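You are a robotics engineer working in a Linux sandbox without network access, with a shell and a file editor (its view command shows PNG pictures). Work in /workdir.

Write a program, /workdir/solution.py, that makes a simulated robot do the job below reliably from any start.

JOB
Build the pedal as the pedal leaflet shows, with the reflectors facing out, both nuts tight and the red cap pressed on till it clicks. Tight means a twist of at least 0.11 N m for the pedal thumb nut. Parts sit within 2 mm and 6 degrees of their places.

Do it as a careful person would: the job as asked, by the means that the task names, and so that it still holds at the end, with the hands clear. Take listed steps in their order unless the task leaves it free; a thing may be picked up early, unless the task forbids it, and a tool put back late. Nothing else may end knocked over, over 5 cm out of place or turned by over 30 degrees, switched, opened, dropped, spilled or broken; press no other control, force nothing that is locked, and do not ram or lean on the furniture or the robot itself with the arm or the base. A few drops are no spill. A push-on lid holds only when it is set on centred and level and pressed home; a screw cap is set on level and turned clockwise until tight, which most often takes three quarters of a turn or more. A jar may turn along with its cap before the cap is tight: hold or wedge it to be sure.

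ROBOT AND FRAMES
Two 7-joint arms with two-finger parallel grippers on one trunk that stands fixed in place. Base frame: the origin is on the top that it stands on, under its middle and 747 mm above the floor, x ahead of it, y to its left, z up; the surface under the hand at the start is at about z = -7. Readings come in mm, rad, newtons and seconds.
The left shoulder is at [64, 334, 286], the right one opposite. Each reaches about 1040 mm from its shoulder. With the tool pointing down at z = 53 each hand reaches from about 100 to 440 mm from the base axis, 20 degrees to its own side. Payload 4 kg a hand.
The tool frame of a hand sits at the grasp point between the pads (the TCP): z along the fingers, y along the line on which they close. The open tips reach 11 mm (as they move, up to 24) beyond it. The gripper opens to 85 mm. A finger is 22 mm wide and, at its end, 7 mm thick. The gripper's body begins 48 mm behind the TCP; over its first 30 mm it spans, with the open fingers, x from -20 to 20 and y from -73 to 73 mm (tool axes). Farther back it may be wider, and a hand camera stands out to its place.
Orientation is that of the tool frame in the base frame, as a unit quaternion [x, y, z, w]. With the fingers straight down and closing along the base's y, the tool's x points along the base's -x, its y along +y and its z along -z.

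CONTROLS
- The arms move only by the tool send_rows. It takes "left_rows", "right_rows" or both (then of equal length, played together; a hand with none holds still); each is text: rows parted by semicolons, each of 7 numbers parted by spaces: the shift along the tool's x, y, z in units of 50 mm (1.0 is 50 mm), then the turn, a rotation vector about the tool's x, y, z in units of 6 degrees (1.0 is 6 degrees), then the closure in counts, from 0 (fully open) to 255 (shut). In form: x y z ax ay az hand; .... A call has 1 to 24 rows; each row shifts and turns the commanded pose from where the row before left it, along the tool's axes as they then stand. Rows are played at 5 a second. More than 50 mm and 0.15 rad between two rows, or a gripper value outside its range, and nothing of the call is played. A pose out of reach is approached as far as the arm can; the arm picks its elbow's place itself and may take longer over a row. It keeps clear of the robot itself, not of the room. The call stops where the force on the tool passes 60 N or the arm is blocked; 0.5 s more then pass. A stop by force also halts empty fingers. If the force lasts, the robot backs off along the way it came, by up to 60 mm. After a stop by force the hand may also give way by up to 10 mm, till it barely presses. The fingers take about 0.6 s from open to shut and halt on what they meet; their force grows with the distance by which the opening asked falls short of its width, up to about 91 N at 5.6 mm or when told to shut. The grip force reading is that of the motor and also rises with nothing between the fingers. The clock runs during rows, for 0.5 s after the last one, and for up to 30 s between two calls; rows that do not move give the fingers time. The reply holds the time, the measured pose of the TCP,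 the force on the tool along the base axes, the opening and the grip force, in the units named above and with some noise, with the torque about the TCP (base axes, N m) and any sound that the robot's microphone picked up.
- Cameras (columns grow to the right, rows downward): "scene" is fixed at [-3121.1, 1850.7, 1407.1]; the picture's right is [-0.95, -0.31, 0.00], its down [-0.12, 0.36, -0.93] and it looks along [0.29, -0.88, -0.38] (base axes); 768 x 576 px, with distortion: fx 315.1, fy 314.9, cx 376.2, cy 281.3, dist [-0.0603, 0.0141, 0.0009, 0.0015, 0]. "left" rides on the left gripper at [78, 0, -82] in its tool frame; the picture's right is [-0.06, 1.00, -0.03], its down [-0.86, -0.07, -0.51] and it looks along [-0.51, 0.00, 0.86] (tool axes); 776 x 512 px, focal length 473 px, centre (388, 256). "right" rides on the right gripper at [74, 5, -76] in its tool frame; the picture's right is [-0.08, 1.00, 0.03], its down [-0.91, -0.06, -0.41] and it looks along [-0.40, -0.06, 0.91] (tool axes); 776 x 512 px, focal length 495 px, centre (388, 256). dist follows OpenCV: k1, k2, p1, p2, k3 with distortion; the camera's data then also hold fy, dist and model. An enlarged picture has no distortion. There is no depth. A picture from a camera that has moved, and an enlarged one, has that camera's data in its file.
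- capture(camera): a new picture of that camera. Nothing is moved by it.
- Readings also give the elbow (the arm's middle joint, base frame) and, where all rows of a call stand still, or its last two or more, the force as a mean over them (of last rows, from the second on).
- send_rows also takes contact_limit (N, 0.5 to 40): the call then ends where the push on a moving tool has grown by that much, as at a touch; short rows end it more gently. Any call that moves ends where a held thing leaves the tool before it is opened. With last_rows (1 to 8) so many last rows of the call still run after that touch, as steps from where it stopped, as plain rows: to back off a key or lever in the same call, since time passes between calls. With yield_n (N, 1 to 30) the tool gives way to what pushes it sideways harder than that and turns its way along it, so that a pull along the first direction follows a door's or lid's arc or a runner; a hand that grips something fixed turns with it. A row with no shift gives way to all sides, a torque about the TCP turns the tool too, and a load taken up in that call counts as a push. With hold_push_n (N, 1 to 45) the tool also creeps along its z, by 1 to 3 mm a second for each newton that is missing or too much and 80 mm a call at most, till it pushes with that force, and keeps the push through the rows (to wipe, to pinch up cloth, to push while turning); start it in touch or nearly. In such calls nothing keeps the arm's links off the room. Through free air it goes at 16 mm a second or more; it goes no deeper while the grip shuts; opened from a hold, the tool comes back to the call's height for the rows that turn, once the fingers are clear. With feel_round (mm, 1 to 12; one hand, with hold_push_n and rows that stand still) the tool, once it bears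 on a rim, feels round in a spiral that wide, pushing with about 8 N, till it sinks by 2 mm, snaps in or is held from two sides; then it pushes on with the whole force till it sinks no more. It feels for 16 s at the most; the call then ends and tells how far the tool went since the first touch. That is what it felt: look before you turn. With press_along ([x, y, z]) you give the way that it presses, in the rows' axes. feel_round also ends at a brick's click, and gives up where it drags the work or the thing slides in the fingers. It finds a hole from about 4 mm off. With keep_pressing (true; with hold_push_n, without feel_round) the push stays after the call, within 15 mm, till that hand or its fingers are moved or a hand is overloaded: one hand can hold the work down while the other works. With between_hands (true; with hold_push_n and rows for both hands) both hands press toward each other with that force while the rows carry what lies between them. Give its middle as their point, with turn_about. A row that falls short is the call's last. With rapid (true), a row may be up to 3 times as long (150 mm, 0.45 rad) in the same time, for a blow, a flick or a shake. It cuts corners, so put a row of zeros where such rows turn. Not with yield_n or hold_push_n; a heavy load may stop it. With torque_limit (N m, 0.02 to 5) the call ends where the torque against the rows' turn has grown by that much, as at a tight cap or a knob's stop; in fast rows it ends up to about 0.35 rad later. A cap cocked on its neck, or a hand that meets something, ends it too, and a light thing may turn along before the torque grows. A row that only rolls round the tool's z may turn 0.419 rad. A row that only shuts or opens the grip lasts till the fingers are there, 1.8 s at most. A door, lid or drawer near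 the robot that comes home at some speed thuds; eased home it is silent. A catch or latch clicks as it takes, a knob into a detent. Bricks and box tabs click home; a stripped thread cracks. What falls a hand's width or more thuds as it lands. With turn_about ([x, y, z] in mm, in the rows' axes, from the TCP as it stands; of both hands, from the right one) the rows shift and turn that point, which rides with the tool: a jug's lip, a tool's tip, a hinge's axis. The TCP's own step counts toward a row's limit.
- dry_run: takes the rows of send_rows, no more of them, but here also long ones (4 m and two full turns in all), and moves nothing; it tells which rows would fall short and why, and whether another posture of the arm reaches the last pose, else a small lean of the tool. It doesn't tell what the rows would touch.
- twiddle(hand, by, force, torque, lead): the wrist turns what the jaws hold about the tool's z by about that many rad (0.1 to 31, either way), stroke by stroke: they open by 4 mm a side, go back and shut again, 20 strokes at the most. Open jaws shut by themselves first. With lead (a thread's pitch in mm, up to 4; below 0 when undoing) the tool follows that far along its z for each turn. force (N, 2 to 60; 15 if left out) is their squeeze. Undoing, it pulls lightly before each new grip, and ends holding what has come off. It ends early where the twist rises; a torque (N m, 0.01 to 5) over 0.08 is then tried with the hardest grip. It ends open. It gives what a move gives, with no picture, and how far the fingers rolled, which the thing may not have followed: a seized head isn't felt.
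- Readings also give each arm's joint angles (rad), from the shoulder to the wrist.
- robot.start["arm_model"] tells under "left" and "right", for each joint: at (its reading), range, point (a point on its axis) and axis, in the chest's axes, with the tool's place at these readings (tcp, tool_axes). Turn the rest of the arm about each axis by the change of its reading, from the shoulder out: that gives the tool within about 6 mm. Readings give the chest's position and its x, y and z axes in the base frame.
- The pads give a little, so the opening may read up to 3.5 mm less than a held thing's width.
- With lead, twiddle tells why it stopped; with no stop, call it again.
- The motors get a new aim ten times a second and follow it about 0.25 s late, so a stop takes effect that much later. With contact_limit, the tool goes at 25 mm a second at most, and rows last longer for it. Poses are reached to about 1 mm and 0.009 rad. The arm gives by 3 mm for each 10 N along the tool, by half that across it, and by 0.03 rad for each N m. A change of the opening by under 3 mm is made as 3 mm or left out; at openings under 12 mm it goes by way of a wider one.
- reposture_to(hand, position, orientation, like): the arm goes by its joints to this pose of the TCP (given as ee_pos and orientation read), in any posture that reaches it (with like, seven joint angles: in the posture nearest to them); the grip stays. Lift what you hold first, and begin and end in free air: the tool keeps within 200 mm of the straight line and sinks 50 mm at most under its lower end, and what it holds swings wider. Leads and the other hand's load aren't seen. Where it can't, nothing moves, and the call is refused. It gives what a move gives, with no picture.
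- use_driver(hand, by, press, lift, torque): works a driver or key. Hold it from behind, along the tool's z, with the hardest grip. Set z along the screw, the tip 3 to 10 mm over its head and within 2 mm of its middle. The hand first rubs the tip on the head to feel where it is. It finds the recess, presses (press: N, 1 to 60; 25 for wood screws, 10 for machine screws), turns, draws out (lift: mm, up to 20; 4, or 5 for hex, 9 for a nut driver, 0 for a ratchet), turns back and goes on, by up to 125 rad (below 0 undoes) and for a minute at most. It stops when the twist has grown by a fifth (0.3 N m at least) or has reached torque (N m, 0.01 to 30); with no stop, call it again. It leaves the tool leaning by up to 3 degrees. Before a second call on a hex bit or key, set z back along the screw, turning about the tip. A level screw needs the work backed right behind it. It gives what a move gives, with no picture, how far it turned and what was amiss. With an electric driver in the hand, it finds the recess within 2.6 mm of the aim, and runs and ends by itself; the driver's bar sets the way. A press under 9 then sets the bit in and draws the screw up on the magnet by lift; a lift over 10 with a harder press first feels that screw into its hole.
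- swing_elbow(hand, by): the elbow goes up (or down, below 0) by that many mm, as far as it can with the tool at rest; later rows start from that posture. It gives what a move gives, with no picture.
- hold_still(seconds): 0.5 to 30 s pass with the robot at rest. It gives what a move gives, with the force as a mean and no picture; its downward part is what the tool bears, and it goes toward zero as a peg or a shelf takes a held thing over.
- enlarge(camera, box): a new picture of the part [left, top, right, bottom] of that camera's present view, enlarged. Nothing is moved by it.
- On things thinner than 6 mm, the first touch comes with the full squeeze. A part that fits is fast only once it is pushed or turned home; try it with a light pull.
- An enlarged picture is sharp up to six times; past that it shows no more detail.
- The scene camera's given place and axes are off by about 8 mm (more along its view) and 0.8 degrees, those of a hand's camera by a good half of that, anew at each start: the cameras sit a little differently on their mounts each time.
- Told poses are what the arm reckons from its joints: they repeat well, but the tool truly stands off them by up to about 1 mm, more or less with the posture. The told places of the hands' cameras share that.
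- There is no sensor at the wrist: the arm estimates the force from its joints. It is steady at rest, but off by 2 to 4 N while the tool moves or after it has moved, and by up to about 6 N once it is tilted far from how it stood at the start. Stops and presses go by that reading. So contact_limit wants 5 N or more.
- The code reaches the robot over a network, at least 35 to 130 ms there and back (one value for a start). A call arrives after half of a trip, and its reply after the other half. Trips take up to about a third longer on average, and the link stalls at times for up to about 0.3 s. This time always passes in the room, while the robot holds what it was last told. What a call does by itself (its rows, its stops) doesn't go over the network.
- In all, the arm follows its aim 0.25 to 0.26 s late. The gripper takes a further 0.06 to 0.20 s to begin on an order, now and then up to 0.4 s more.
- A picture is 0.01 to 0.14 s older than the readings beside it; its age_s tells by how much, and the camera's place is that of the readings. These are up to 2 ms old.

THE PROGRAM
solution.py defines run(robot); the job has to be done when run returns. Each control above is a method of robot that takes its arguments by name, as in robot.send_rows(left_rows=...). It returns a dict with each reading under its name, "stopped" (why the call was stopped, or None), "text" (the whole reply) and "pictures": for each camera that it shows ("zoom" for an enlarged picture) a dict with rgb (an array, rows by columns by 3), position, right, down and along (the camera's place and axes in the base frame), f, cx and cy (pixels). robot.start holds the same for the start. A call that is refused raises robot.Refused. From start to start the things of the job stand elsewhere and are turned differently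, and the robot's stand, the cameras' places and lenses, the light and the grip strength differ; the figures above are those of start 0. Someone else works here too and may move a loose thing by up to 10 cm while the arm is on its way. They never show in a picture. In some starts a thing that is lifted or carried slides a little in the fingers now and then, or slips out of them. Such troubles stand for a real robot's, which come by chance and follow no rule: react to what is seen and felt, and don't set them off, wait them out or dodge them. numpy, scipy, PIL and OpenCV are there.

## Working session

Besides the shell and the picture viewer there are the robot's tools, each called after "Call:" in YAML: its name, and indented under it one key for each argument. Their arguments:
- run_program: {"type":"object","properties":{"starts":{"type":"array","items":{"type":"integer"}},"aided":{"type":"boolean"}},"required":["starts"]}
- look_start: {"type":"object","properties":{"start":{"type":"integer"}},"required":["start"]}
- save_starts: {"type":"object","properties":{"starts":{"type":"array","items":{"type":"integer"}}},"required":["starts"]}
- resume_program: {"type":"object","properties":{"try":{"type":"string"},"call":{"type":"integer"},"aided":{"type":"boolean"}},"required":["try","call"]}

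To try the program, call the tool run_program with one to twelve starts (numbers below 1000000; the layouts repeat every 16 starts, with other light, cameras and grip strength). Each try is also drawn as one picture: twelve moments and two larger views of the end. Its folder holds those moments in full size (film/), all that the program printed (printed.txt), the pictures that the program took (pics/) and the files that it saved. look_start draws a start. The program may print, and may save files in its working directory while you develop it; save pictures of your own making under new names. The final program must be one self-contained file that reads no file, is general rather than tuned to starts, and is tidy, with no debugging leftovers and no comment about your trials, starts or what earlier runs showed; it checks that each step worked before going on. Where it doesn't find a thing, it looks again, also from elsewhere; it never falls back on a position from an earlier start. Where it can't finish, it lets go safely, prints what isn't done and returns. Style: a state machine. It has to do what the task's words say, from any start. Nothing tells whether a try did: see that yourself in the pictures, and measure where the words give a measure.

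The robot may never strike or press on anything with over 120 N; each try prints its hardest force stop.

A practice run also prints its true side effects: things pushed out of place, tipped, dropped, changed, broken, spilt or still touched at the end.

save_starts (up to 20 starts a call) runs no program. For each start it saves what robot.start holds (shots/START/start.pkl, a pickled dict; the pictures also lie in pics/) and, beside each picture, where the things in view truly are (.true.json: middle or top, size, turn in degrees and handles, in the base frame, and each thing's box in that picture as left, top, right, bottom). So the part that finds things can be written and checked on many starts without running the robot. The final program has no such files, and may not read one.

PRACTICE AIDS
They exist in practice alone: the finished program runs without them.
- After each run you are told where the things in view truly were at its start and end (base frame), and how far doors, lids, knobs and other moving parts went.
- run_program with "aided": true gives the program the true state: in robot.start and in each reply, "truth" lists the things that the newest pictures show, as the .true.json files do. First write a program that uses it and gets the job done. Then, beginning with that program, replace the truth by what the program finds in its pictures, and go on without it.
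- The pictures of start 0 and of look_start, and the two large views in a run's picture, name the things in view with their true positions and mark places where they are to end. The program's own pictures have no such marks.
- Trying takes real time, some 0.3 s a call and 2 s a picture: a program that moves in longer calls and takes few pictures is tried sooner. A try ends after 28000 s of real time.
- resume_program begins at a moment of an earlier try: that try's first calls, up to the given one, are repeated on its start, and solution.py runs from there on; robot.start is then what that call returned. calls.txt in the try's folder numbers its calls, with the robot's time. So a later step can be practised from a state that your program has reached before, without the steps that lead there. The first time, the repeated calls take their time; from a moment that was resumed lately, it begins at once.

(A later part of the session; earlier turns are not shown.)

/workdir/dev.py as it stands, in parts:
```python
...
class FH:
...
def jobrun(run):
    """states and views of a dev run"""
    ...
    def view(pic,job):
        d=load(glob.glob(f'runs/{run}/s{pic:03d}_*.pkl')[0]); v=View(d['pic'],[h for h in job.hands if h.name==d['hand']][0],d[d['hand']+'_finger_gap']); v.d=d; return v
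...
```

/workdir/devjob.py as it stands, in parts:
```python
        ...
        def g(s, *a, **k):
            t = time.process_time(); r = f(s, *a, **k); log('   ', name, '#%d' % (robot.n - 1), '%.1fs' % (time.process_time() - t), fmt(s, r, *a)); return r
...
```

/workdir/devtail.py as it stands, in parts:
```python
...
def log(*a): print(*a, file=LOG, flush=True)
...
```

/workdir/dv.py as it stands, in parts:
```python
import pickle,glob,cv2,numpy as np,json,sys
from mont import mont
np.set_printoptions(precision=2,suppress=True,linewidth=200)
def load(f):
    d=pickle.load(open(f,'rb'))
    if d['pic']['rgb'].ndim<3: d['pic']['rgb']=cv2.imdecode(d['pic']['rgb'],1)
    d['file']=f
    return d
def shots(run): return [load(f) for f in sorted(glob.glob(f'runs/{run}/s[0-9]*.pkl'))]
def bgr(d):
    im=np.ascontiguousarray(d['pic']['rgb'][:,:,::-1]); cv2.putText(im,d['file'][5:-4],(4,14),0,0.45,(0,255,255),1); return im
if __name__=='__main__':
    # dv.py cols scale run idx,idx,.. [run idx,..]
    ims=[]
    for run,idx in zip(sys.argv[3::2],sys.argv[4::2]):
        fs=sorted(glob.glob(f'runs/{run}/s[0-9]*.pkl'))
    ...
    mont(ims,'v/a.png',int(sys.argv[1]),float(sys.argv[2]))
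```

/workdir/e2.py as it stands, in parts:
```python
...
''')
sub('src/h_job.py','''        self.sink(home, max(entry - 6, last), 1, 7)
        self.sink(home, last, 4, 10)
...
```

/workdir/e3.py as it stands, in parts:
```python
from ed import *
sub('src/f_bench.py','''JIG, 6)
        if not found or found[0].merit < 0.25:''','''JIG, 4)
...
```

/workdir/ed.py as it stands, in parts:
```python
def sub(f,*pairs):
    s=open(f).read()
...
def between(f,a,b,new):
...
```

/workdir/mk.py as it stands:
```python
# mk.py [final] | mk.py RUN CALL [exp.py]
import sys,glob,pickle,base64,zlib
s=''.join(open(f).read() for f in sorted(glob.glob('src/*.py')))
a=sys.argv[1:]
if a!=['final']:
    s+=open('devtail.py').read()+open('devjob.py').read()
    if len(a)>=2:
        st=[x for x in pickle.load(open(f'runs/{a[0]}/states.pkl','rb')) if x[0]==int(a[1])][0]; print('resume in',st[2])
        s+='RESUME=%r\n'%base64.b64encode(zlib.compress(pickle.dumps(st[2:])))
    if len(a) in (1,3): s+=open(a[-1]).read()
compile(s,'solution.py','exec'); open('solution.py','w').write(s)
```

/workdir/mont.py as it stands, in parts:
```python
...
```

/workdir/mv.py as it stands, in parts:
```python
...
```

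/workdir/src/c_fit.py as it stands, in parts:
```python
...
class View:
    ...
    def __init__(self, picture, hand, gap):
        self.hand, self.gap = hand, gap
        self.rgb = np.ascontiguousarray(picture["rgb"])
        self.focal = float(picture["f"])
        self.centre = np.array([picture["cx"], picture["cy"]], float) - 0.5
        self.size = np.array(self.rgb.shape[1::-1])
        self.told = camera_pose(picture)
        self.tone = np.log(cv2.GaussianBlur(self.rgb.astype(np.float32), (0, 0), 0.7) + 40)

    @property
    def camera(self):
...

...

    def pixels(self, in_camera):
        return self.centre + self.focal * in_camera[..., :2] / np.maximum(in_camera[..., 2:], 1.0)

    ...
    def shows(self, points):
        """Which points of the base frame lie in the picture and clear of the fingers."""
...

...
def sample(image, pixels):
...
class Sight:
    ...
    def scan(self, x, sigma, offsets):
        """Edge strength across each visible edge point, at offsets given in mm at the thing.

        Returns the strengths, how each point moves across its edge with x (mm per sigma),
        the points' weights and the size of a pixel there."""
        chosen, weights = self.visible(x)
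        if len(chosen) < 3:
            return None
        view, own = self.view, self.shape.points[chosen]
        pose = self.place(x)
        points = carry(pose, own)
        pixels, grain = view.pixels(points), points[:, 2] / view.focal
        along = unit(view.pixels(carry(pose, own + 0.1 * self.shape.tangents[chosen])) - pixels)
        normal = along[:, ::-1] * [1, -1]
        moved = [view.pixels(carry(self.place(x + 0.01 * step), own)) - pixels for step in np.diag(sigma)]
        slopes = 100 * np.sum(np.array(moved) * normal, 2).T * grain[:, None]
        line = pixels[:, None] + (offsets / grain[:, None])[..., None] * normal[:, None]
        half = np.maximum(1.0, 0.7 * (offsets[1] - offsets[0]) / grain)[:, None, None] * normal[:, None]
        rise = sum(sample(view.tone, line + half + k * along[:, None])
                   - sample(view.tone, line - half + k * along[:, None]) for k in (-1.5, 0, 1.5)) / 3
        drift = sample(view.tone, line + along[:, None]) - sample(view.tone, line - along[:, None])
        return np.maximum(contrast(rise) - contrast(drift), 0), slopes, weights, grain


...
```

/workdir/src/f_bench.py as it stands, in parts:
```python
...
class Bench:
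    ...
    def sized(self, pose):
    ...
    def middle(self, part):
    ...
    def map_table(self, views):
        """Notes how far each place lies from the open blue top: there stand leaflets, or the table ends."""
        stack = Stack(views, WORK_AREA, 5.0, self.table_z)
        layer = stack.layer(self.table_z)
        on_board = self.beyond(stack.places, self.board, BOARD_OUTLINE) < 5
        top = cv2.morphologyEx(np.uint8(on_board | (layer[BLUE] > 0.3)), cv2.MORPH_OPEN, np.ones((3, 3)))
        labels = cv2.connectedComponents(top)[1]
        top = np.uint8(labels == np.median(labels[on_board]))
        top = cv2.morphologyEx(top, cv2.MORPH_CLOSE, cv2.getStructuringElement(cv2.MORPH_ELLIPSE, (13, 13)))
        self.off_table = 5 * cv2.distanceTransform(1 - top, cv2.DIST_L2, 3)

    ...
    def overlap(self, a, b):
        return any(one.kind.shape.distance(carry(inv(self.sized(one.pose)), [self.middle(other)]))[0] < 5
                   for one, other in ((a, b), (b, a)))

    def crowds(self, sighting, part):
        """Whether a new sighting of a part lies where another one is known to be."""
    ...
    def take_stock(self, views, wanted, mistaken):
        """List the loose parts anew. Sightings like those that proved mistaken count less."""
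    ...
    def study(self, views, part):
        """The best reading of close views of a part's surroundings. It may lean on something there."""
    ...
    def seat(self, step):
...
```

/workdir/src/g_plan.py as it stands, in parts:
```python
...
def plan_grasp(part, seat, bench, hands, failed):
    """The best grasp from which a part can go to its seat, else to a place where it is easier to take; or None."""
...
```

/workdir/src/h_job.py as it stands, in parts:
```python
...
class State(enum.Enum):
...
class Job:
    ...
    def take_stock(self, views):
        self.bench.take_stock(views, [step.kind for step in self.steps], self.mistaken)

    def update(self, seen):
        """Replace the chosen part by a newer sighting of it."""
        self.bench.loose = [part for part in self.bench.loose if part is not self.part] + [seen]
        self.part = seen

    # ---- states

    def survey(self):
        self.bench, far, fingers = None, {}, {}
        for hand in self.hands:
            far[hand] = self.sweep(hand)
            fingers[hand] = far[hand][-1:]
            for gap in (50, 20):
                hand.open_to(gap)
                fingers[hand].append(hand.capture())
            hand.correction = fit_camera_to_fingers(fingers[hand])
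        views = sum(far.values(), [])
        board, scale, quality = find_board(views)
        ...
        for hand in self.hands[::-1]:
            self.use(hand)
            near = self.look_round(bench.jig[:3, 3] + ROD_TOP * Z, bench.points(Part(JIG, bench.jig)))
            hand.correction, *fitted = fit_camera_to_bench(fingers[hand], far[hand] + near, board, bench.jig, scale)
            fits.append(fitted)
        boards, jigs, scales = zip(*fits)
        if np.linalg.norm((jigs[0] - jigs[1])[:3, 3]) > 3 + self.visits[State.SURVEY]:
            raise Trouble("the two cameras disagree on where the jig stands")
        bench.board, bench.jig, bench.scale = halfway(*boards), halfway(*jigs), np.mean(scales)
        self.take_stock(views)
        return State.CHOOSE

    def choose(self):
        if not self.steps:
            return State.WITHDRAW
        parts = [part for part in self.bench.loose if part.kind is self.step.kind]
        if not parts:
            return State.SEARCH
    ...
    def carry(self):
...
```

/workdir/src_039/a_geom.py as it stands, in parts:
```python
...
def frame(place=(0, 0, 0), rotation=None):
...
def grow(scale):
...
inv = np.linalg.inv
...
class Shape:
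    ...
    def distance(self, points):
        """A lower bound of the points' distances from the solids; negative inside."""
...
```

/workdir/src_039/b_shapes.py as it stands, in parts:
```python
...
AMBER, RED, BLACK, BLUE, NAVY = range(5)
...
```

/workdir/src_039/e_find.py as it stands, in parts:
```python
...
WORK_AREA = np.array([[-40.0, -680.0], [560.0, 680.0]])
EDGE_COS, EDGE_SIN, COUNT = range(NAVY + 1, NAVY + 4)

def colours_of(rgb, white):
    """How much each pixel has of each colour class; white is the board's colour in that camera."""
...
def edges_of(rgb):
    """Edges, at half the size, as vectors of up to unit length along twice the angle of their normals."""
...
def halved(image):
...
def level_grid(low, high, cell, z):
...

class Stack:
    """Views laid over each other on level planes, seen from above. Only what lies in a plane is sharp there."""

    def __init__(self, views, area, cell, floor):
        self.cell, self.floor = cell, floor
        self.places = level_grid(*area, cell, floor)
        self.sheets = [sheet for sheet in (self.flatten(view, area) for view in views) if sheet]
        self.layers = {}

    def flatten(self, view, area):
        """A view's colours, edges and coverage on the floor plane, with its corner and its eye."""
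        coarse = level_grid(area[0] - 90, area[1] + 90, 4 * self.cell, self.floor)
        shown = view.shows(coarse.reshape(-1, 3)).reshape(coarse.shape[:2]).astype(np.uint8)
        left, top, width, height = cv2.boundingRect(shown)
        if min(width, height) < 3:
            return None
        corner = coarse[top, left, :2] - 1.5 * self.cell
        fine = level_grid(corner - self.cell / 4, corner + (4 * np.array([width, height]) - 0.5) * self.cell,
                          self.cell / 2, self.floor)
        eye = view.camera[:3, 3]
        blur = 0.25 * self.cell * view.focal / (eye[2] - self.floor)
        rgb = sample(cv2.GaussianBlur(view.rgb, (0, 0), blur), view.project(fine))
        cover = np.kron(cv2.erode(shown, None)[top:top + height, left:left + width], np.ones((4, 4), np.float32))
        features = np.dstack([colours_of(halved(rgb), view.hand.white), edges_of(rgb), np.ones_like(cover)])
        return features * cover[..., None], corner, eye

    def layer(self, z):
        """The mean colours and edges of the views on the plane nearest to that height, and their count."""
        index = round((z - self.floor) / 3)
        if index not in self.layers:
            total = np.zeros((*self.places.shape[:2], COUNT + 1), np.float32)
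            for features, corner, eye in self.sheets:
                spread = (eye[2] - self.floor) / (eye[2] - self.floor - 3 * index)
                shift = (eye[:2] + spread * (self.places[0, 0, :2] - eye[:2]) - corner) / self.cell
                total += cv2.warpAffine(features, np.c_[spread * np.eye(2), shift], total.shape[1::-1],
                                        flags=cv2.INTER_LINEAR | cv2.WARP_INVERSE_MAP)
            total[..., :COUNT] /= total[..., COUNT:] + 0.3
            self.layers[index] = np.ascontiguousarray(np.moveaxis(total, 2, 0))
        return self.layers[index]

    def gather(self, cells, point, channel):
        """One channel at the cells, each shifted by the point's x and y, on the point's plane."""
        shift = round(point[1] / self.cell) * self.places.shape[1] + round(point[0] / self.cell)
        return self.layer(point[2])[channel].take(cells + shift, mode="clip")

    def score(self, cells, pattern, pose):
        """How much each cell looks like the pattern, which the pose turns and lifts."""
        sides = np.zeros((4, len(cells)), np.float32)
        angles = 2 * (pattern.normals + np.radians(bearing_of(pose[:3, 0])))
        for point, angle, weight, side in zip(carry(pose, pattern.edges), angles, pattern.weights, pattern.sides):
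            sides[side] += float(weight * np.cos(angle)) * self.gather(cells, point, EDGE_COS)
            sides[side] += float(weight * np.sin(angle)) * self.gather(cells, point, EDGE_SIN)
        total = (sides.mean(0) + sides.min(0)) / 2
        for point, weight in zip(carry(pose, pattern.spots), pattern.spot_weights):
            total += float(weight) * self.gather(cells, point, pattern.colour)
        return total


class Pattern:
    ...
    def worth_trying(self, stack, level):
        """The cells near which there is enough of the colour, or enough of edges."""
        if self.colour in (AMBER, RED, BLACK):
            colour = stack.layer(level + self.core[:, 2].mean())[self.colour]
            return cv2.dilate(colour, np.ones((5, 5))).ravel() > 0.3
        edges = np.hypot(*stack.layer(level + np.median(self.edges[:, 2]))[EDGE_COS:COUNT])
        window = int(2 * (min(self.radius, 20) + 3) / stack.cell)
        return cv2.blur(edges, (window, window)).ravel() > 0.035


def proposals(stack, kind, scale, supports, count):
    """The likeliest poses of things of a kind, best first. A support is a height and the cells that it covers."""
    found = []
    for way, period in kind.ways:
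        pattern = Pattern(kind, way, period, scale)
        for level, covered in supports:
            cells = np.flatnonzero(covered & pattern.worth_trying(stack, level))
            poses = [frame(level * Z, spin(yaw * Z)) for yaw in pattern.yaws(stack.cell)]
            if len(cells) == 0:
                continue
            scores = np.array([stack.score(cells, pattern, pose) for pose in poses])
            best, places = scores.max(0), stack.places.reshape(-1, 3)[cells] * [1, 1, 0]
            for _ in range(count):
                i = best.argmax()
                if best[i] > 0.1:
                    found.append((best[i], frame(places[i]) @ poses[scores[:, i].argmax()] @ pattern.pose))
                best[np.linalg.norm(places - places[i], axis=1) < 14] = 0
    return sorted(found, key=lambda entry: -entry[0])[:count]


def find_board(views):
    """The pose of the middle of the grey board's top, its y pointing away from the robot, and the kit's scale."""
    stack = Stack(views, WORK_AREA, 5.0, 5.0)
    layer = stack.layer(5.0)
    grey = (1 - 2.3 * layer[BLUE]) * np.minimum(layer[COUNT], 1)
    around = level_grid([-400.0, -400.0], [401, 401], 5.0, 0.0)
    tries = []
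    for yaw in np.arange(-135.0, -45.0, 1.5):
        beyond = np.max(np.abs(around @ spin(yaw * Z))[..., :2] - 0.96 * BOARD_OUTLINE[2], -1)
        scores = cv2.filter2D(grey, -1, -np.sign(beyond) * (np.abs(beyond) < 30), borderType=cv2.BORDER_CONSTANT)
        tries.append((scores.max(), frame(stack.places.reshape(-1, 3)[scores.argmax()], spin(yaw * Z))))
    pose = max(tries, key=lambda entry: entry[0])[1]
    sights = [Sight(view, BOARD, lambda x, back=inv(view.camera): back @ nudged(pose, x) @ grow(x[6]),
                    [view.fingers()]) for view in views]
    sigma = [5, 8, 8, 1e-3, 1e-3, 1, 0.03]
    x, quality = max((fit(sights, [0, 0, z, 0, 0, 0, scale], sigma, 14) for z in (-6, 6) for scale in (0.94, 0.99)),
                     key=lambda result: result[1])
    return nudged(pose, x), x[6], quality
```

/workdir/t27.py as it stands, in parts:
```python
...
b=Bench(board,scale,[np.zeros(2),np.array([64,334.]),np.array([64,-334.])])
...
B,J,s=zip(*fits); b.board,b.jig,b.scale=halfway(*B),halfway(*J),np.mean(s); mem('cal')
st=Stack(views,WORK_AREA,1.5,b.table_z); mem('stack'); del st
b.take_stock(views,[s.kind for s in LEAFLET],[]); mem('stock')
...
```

```bash
cd /workdir && python3 - <<'E'
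from ed import *
f='src/c_fit.py'
sub(f,'''        self.tone = np.log(cv2.GaussianBlur(self.rgb.astype(np.float32), (0, 0), 0.7) + 40)
''','''        self.smooth = cv2.GaussianBlur(256 * self.rgb.astype(np.uint16), (7, 7), 0.7)
''','''    def pixels(self, in_camera):
''','''    def tone(self, pixels):
        return np.log(sample(self.smooth, pixels) / np.float32(256) + 40)

    def pixels(self, in_camera):
''','''        rise = sum(sample(view.tone, line + half + k * along[:, None])
                   - sample(view.tone, line - half + k * along[:, None]) for k in (-1.5, 0, 1.5)) / 3
        drift = sample(view.tone, line + along[:, None]) - sample(view.tone, line - along[:, None])
''','''        rise = sum(view.tone(line + half + k * along[:, None])
                   - view.tone(line - half + k * along[:, None]) for k in (-1.5, 0, 1.5)) / 3
        drift = view.tone(line + along[:, None]) - view.tone(line - along[:, None])
''')
f='src/e_find.py'
sub(f,'EDGE_COS, EDGE_SIN, COUNT = range','EDGE_COS, EDGE_SIN, COVER = range')
between(f,'class Stack:','    def score(self','''class Stack:
    """Views laid over each other on level planes, seen from above. Only what lies in a plane is sharp there."""

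    FULL = np.float32(127)  # the maps are kept in whole numbers, to spare memory

    def __init__(self, views, area, cell, floor):
        self.cell, self.floor = cell, floor
        self.places = level_grid(*area, cell, floor)
        self.sheets = [sheet for sheet in (self.flatten(view, area) for view in views) if sheet]
        self.layers = {}

    def flatten(self, view, area):
        """A view's colours, edges and cover on the floor plane, with its corner and its eye."""
        coarse = level_grid(area[0] - 90, area[1] + 90, 4 * self.cell, self.floor)
        shown = view.shows(coarse.reshape(-1, 3)).reshape(coarse.shape[:2]).astype(np.uint8)
        left, top, width, height = cv2.boundingRect(shown)
        if min(width, height) < 3:
            return None
        corner, eye = coarse[top, left] - 1.5 * self.cell * (X + Y), view.camera[:3, 3]
        in_camera = inv(view.camera) @ frame(corner - self.cell / 4 * (X + Y)) @ grow(self.cell / 2)
        to_pixels = np.c_[view.focal * X, view.focal * Y, [*view.centre, 1]] @ in_camera[:3, [0, 1, 3]]
        blurred = cv2.GaussianBlur(view.rgb, (0, 0), 0.25 * self.cell * view.focal / (eye[2] - self.floor))
        rgb = cv2.warpPerspective(blurred, to_pixels, (8 * width, 8 * height), borderMode=cv2.BORDER_REPLICATE,
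                                  flags=cv2.INTER_LINEAR | cv2.WARP_INVERSE_MAP)
        cover = np.kron(cv2.erode(shown, None)[top:top + height, left:left + width], np.ones((4, 4), np.float32))
        features = np.dstack([colours_of(halved(rgb), view.hand.white), edges_of(rgb), np.ones_like(cover)])
        return [np.int16(self.FULL * cover * channel) for channel in cv2.split(features)], corner, eye

    def total(self, rise, channel):
        """The views' sum of one channel, on the plane so far above the floor."""
        total = np.zeros(self.places.shape[:2], np.int16)
        for channels, corner, eye in self.sheets:
            spread = (eye[2] - self.floor) / (eye[2] - self.floor - rise)
            shift = (eye + spread * (self.places[0, 0] - eye) - corner)[:2] / self.cell
            total += cv2.warpAffine(channels[channel], np.c_[spread * np.eye(2), shift], total.shape[::-1],
                                    flags=cv2.INTER_LINEAR | cv2.WARP_INVERSE_MAP)
        return total

    def mean(self, z, channel):
        rise = 3 * round((z - self.floor) / 3)
        if (rise, channel) not in self.layers:
            count = self.total(rise, COVER) / self.FULL
            self.layers[rise, channel] = np.int8(np.rint(self.total(rise, channel) / (count + 0.3)))
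        return self.layers[rise, channel]

    def layer(self, z, channel):
        """The views' mean of one channel, on the plane nearest to that height."""
        return self.mean(z, channel) / self.FULL

    def gather(self, cells, point, channel):
        """The same at some cells, each shifted by the point's x and y, on the point's plane."""
        shift = round(point[1] / self.cell) * self.places.shape[1] + round(point[0] / self.cell)
        return self.mean(point[2], channel).take(cells + shift, mode="clip") / self.FULL

''')
sub(f,'stack.layer(level + self.core[:, 2].mean())[self.colour]','stack.layer(level + self.core[:, 2].mean(), self.colour)',
'''        edges = np.hypot(*stack.layer(level + np.median(self.edges[:, 2]))[EDGE_COS:COUNT])
''','''        z = level + np.median(self.edges[:, 2])
        edges = np.hypot(stack.layer(z, EDGE_COS), stack.layer(z, EDGE_SIN))
''','''    layer = stack.layer(5.0)
    grey = (1 - 2.3 * layer[BLUE]) * np.minimum(layer[COUNT], 1)
''','''    grey = (1 - 2.3 * stack.layer(5.0, BLUE)) * (stack.layer(5.0, COVER) > 0.6)
''','''            scores = np.array([stack.score(cells, pattern, pose) for pose in poses])
            best, places = scores.max(0), stack.places.reshape(-1, 3)[cells] * [1, 1, 0]
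''','''            best, winner = np.zeros(len(cells), np.float32), np.zeros(len(cells), int)
            for index, pose in enumerate(poses):
                score = stack.score(cells, pattern, pose)
                winner[score > best] = index
                best = np.maximum(best, score)
            places = stack.places.reshape(-1, 3)[cells] * [1, 1, 0]
''','poses[scores[:, i].argmax()]','poses[winner[i]]')
f='src/f_bench.py'
sub(f,'''        layer = stack.layer(self.table_z)
''','''        blue = stack.layer(self.table_z, BLUE) > 0.3
''','on_board | (layer[BLUE] > 0.3)','on_board | blue',
'''        return any(one.kind.shape.distance(carry(inv(self.sized(one.pose)), [self.middle(other)]))[0] < 5
                   for one, other in ((a, b), (b, a)))
''','''        """Whether two sightings can't both be true. A thin part may lie close against one of another kind."""
        return any(one.kind.shape.distance(carry(inv(self.sized(one.pose)), [self.middle(other)]))[0]
                   < (5 if a.kind is b.kind else min(5, other.kind.size.min() / 2 - 2))
                   for one, other in ((a, b), (b, a)))
''')
f='src/h_job.py'
sub(f,'''    # ---- states

    def survey(self):
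        self.bench, far, fingers = None, {}, {}
''','''    def calibrate(self):
        """Learn where the cameras sit, and where the board and the jig stand. Returns the views of the bench."""
        self.bench, far, fingers = None, {}, {}
''','''np.mean(scales)
        self.take_stock(views)
        return State.CHOOSE
''','''np.mean(scales)
        return views

    # ---- states

    def survey(self):
        self.take_stock(self.calibrate())
        return State.CHOOSE
''')
E
sed -i 's/^st=Stack/del fingers,near\nst=Stack/' t27.py; python3 t27.py 040_start108; python3 t25.py
```

```text
views now 68 peak 70 rss 158 1.1s
board now 68 peak 82 rss 176 4.8s
jig now 68 peak 90 rss 188 3.2s
cal now 68 peak 80 rss 188 5.2s
stack now 81 peak 125 rss 233 2.8s
stock now 41 peak 163 rss 276 42.4s
red c 0.76 [ 201.  -271.8    8.8] beari 0.71 [ 162.8 -211.2   16.6] beari 0.69 [ 159.9 -278.7   16.4] thumb 0.68 [ 307.7 -349.7    8.9] tread 0.66 [153.9 149.6   9.1] thumb 0.65 [124.3 -96.3  -2.4] tread 0.61 [100.5  23.   -2.5] refle 0.51 [280.7 223.5   8.8] refle 0.49 [273.7 122.1   9. ] end p 0.45 [ 295.7 -282.1   20.8] barre 0.41 [ 171.  -420.4   -2.7]
terrain now 77 peak 88 rss 276 0.0s
rss 188
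rss 301 20.500770330429077 [('red cap', np.float64(0.76)), ('bearing', np.float64(0.71)), ('bearing', np.float64(0.69)), ('thumb nut', np.float64(0.68)), ('tread block', np.float64(0.66)), ('thumb nut', np.float64(0.65)), ('tread block', np.float64(0.61)), ('reflector', np.float64(0.51)), ('reflector', np.float64(0.49)), ('end plate', np.float64(0.45)), ('barrel', np.float64(0.41))]
```

```bash
cd /workdir && cat > t26.py <<'E'
from dev import *
S,at,view=jobrun('040_start104')
for pic in (39,53,67):
    j=at(pic); b=j.bench
    p=b.study([view(pic-1,j),view(pic,j)],j.part); print(p.merit,b.middle(p),p.pose[2,:3],b.crowds(p,j.part))
    j.update(p); g=plan_grasp(p,b.seat(j.step),b,j.hands,[])
    print(g and (g.hand.name,g.pose[:3,3],g.pose[:3,1],g.pose[:3,2],g.width,g.opening,g.cost,g.errand,g.purchase))
E
python3 t26.py; python3 lg.py 040_start111 | head -24 | cut -c1-170; python3 lg.py 040_start114 | sed -n '/^end plate/,/^first thumb/p' | cut -c1-170;  grep -m1 -B2 -A1 "hardest" runs/040_start109/moves.txt | cut -c1-60; python3 lg.py 040_start115 | grep -B9 -A6 "met something" | cut -c1-170
```

```text
0.5813197963577129 [290.67 108.82  29.98] [-1.    0.06 -0.  ] False
('right', array([318.05, 111.25,  42.1 ]), array([-0.11,  0.99,  0.06]), array([-0.5 , -0.01, -0.86]), np.float64(18.59102934305925), np.float64(30.59102934305925), np.float64(17.88511056518358), <Errand.SET_DOWN: 35>, np.float64(10.759477804202106))
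0.6111224564825972 [289.84 113.02  29.81] [-0.02  1.   -0.  ] False
('left', array([316.7 , 113.91,  42.77]), array([ 0.12, -0.99, -0.02]), array([-0.17,  0.  , -0.98]), np.float64(24.35424843940762), np.float64(36.35424843940762), np.float64(10.047818296825533), <Errand.SLIDE: 60>, np.float64(10.658473069997797))
0.8613806406238972 [289.78 112.76  30.06] [ 0.  1. -0.] False
('left', array([316.61, 113.97,  43.05]), array([ 0.12, -0.99,  0.  ]), array([-0.17, -0.02, -0.98]), np.float64(24.35424843940762), np.float64(36.35424843940762), np.float64(9.999209840766788), <Errand.SLIDE: 60>, np.float64(10.65887507638434))
== 040_start111
lower bearing t0: SURVE@0
       barrel m0.32 [ 258.92 -442.8 10.45] yaw-0.0 tilt[0. 0.]
   PICK@57
       >> pick: the left arm fell short of its aim
   RECOV@65 INSPE@66
       study #21 0.8s bearing m0.79 [ 188.85 -371.36 19.76] yaw0.0 tilt[-0. -0.]
   PICK@75
       >> pick: the left arm can't follow the planned way
   RECOV@81 INSPE@82
       study #23 0.8s bearing m0.78 [ 188.88 -371.4 19.77] yaw0.0 tilt[-0. -0.]
   PICK@90 CARRY@105 INSER@108 CHECK@113
barrel t211: PICK@116 CARRY@128 INSER@131 PRESS@142 CHECK@153
upper bearing t285: PICK@156
       plan right [ 192.33 -443.05 41.49] head-45 pitch-20 w18.0 open30 cost5 seat pur5.5
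   CARRY@168 INSER@171 PRESS@176 CHECK@189
first tread block t347: PICK@192 CARRY@201 INSER@206 CHECK@211
second tread block t384: PICK@214 CARRY@222 INSER@225 CHECK@230
first reflector t416: PICK@233 CARRY@241 INSER@244 CHECK@249
second reflector t443: PICK@252 CARRY@260 INSER@263 CHECK@271
end plate t477: PICK@274 CARRY@285 INSER@288 CHECK@293
first thumb nut t511: PICK@296 CARRY@305 INSER@308 TIGHT@312 CHECK@328
second thumb nut t722: PICK@331 CARRY@339 INSER@342 TIGHT@346 CHECK@357
red cap t914: PICK@360 CARRY@372 INSER@375 PRESS@379 CHECK@386
end plate t484: PICK@293
       >> pick: the end plate slipped out as it was lifted
   RECOV@305 INSPE@306
       study #71 0.8s end plate m0.84 [ 343.36 -129.54 13.85] yaw85.7 tilt[0. 0.]
   PICK@313
       >> pick: the end plate slipped out as it was lifted
   RECOV@325 INSPE@326
       study #75 0.9s end plate m0.80 [ 341.86 -129.84 13.68] yaw85.9 tilt[ 0. -0.]
   PICK@333
       >> pick: the end plate slipped out as it was lifted
   RECOV@346 INSPE@347
       study #79 0.8s end plate m0.83 [ 342.12 -129.53 13.87] yaw85.1 tilt[ 0. -0.]
   PICK@354 CARRY@364 INSER@368 CHECK@373
first thumb nut t614: PICK@376 CARRY@386 INSER@389 TIGHT@393 CHECK@404
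150 t262 send_ro l 1 216  [212.0, -31.6, 163.0] F [-0.2, 0.8
151 t265 send_ro l 9 216 {'contact_limit': 7} [212.4, -32.0,
152 t266 send_ro l 15 216 {'hold_push_n': 45, 'press_along':
153 t268 send_ro l 4 216  [214.0, -32.1, 162.2] F [-0.6, 0.5
       plan right [220.22 68.2 39.86] head100 pitch0 w11.8 open24 cost9 STAGE pur9.7
   SET_D@281 INSPE@289
       study #70 0.7s reflector m0.82 [337.12 23.56 10.31] yaw-104.7 tilt[ 0.5 -57.3]
   PICK@296
       plan right [337.09 27.25 32.73] head-90 pitch45 w11.8 open24 cost31 STAGE pur2.9
   SET_D@305 PICK@314 CARRY@326 INSER@329 CHECK@334
end plate t564: PICK@337 CARRY@345 INSER@348 CHECK@353
first thumb nut t590: PICK@356 CARRY@364 INSER@367 TIGHT@371 CHECK@386
second thumb nut t916: PICK@389
       >> pick: the fingers met something on their way to the thumb nut
   RECOV@400 INSPE@402
       study #89 2.2s thumb nut m0.71 [137.13 85.82 -3.44] yaw-0.0 tilt[-0. 0.]
   PICK@409 CARRY@417 INSER@420 TIGHT@424 CHECK@437
red cap t1222: PICK@440
       >> pick: the red cap is no longer under the fingers
   RECOV@449 INSPE@451
```

```bash
cd /workdir && python3 mv.py 040_start114 298-306 319-326 340-346 358-364 | cut -c1-150; grep -A2 "^PICK end plate" runs/040_start114/log.txt | grep plan | cut -c1-140; echo; python3 mv.py 040_start109 131-160 | sed "s/'stops so far[^']*'//; s/'press_along[^]]*\]//" | cut -c1-210; echo; python3 mv.py 040_start115 396-401 | cut -c1-170; grep -A3 "^PICK second thumb" runs/040_start115/log.txt | cut -c1-140; python3 mv.py 040_start111 58-66 | cut -c1-260
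```

```text
298 t499 l 24 153  [344.7 -131.2 154.3] F [-1.3 3.5 0.2] g 33.5 0.1 
299 enlarge pic 68
300 t501 l 6 153  [344.7 -130.5 58.7] F [0.4 2.0 1.2] g 33.5 0.1 
301 enlarge pic 69
302 t503 l 5 153 {cl8} [344.1 -131.3 36.8] F [-1.4 1.8 4.3] g 33.5 0.8 
303 t504 l 1 201  [344.8 -132.0 37.8] F [-0.7 2.9 4.9] g 22.0 21.7 
304 t505 l 9 201  [344.5 -130.6 133.8] F [-0.8 1.0 -0.4] g 16.4 0.1 ['stopped in row 7 (left hand): the held thing left the tool; the commanded pose i
305 t507 l 3 201  [345.3 -130.7 156.2] F [0.0 1.3 0.9] g 16.4 0.1 
# RECOVER
306 t508 l 1 176  [345.3 -130.7 156.0] F [-0.2 1.4 0.9] g 26.4 0.1 
# CHOOSE
# INSPECT
319 enlarge pic 72
320 t532 r 6 153  [342.6 -126.0 59.1] F [-1.7 -0.8 2.4] g 34.0 0.1 
321 enlarge pic 73
322 t533 r 5 153 {cl8} [343.0 -126.3 34.9] F [1.2 -0.7 1.7] g 34.0 0.1 
323 t534 r 1 201  [341.8 -126.4 34.9] F [-1.5 -1.8 2.1] g 22.0 21.9 
324 t536 r 10 201  [343.3 -126.1 102.2] F [0.5 -0.3 0.5] g 18.0 0.0 ['stopped in row 6 (right hand): the held thing left the tool; the commanded pose 
325 t537 r 5 201  [344.0 -125.8 155.7] F [-0.3 -0.7 0.7] g 18.0 0.2 
# RECOVER
326 t539 r 1 171  [344.0 -125.7 155.6] F [-0.4 -0.7 0.8] g 28.1 0.0 
# CHOOSE
# INSPECT
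340 enlarge pic 76
341 t563 l 6 153  [342.0 -124.4 57.7] F [-1.3 1.2 0.6] g 33.5 0.0 
342 enlarge pic 77
343 t564 l 5 153 {cl8} [342.6 -125.2 35.3] F [-1.2 1.6 2.9] g 33.5 0.1 
344 t566 l 1 201  [342.6 -125.1 35.3] F [-1.2 1.8 2.9] g 22.0 21.5 
345 t567 l 10 201  [341.8 -124.7 133.6] F [-0.8 1.1 -0.3] g 17.6 0.0 ['stopped in row 8 (left hand): the held thing left the tool; the commanded pose 
346 t569 l 3 201  [341.3 -125.0 156.5] F [-0.1 1.5 1.4] g 17.6 0.0 
# RECOVER
358 t590 r 17 153  [342.8 -125.7 155.6] F [-1.5 -1.5 2.3] g 33.5 0.0 
359 enlarge pic 80
360 t592 r 6 153  [342.6 -126.7 60.0] F [0.7 -0.4 3.2] g 33.5 0.1 
361 enlarge pic 81
362 t594 r 5 153 {cl8} [343.6 -126.1 35.4] F [0.8 -1.4 3.2] g 33.5 0.0 
363 t595 r 1 201  [342.1 -126.0 36.0] F [0.0 -2.1 4.5] g 22.0 22.2 
364 t597 r 10 201  [342.7 -126.5 155.6] F [-1.0 0.3 0.6] g 22.0 22.4 
# CARRY
    plan left [ 345.21 -130.68   36.62] head-95 pitch-0 w22.2 open34 cost3 seat pur4.3
    plan right [ 343.66 -125.55   36.62] head86 pitch0 w22.2 open34 cost9 seat pur3.9
    plan left [ 342.12 -126.3    35.18] head86 pitch-10 w22.2 open34 cost9 seat pur5.5
    plan right [ 342.47 -125.55   36.62] head-95 pitch-0 w22.2 open34 cost15 seat pur3.9

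131 t232 l 3 176  [211.9 -31.3 162.8] F [0.2 -0.4 -2.0] g 26.3 0.0 
132 t233 l 1 216  [211.7 -31.3 162.9] F [0.4 -0.5 -2.0] g 12.2 0.1 
133 t236 l 9 216 {cl7} [211.9 -31.8 137.2] F [0.2 -0.2 0.7] g 12.2 0.0 ["stopped in row 9 (left hand): TOUCH"]
134 t240 l 15 216 {'hold_push_n': 45 } [213.0 -32.5 136.4] F [-4.2 9.0 43.5] g 10.1 0.1 
135 t241 l 2 216  [212.7 -32.4 136.9] F [0.4 1.5 6.6] g 11.5 0.3 
136 t243 l 3 216  [211.7 -31.6 159.8] F [0.3 -0.9 -1.9] g 11.5 0.0 
137 t244 l 2 216  [212.9 -33.0 163.3] F [-0.3 -0.4 -1.7] g 11.5 0.0 
# CHECK
139 t246 l 7 75  [212.1 -31.8 167.6] F [-0.6 -1.1 -1.3] g 60.1 0.0 
140 enlarge pic 31
# SQUARE
142 t249 l 7 147  [212.3 -31.2 162.8] F [-0.3 -0.9 -0.8] g 36.0 0.1 
143 t251 l 9 147 {cl8} [212.7 -30.9 119.0] F [0.5 -0.1 0.3] g 36.0 0.0 
144 t252 l 1 195  [212.2 -30.9 119.2] F [-1.0 -0.4 0.3] g 23.0 16.9 
145 t257 l 24 195  [212.0 -31.2 119.1] F [-0.3 0.3 -0.1] g 23.0 17.0 
146 t258 l 1 147  [212.0 -31.2 119.1] F [0.1 -0.2 -0.2] g 36.0 0.1 
147 t260 l 4 147  [211.9 -31.8 162.8] F [0.0 0.8 -2.8] g 36.0 0.0 
# PRESS
149 t261 l 3 147  [212.1 -31.7 163.2] F [-0.3 1.0 -2.6] g 36.0 0.1 
150 t262 l 1 216  [212.0 -31.6 163.0] F [-0.2 0.8 -2.5] g 13.0 0.0 
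151 t265 l 9 216 {cl7} [212.4 -32.0 137.1] F [-0.2 0.5 0.2] g 13.0 0.1 ["stopped in row 9 (left hand): TOUCH"]
152 t266 l 15 216 {'hold_push_n': 45 } [213.9 -32.6 131.1] F [-1.5 0.5 1.8] g 11.5 0.1 [ 'stopped in row 6 (left hand): the force on the tool passed its limit at 64 N (the readings are from after the stop); the
153 t268 l 4 216  [214.0 -32.1 162.2] F [-0.6 0.5 -2.3] g 11.5 0.0 []
# CHECK
155 t270 l 7 75  [211.7 -32.0 166.5] F [0.1 0.5 -2.2] g 60.1 0.1 []
156 enlarge pic 32
# CHOOSE
# PICK
158 t276 l 24 75  [141.9 634.8 330.2] F [2.1 -1.4 0.0] g 60.1 0.0 []
160 t282 r 24 161  [293.4 211.9 162.4] F [-0.4 -2.3 -0.5] g 32.0 0.0 []

396 t932 r 2 164  [133.3 85.2 170.2] F [0.3 -0.5 -0.3] g 30.8 0.1 
397 enlarge pic 86
398 t934 r 7 164  [133.6 85.1 50.1] F [0.2 -0.3 -0.5] g 30.8 0.2 
399 enlarge pic 87
400 t936 r 6 164 {cl8} [133.6 85.0 32.5] F [0.6 -2.0 1.9] g 30.8 0.2 ["stopped in row 6 (right hand): TOUCH"]
# RECOVER
401 t937 r 1 133  [133.6 84.9 32.4] F [0.6 -1.7 0.6] g 40.9 0.0 
PICK second thumb nut call 389 t916
    plan right [132.89  84.71  25.19] head15 pitch0 w18.3 open30 cost11 seat pur7.0
    confirm #86 0.1s thumb nut m0.58 [137.28  85.85  -2.34] yaw-0.0 tilt[-0.  0.] moved[0.5 0.1 0. ]
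  >> pick: the fingers met something on their way to the thumb nut
--
PICK second thumb nut call 409 t947
    plan right [136.5   85.82  24.59] head180 pitch10 w18.3 open30 cost17 seat pur7.7
    confirm #90 0.1s thumb nut m0.60 [136.78  85.78  -3.42] yaw-0.0 tilt[-0.  0.] moved[-0.3 -0.   0. ]
CARRY second thumb nut call 417 t961
59 t122 r 19 0  [141.6 -634.6 329.4] F [1.7 1.8 2.2] g 84.8 0.0 
60 dry_run left hand would fall short: row 22 (row 22: joint 4 at its end (1 is at the shoulder); short by 10.0 mm and 0.035 rad; another posture of the arm reaches the last pose)
61 t124 l 5 165  [241.0 586.7 329.4] F [0.1 -1.2 -0.3] g 29.4 0.0 
62 t125 repostu l 1   [240.8 586.8 329.3] F [-0.1 -1.0 -0.2] g 29.4 0.1 
64 t131 l 24 165  [239.8 -254.3 185.1] F [-0.2 -0.5 -1.4] g 29.4 0.1 
65 t133 l 6 165  [239.5 -357.9 166.7] F [-1.0 -1.1 -0.6] g 29.4 0.1 ['left hand out of reach approached as far as the arm can: row 3 (row 3: joint 4 at its end (1 is at the shoulder); short by 11.0 mm and 0.035 rad)']
# RECOVER
66 t134 l 1 137  [239.3 -357.9 167.2] F [-0.5 -1.1 -0.4] g 39.7 0.1 
# CHOOSE
# INSPECT
```

```bash
cd /workdir && python3 mk.py && awk 'length>120{print FILENAME": "FNR": "length}' src/*.py
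```

```text
(no output)
```

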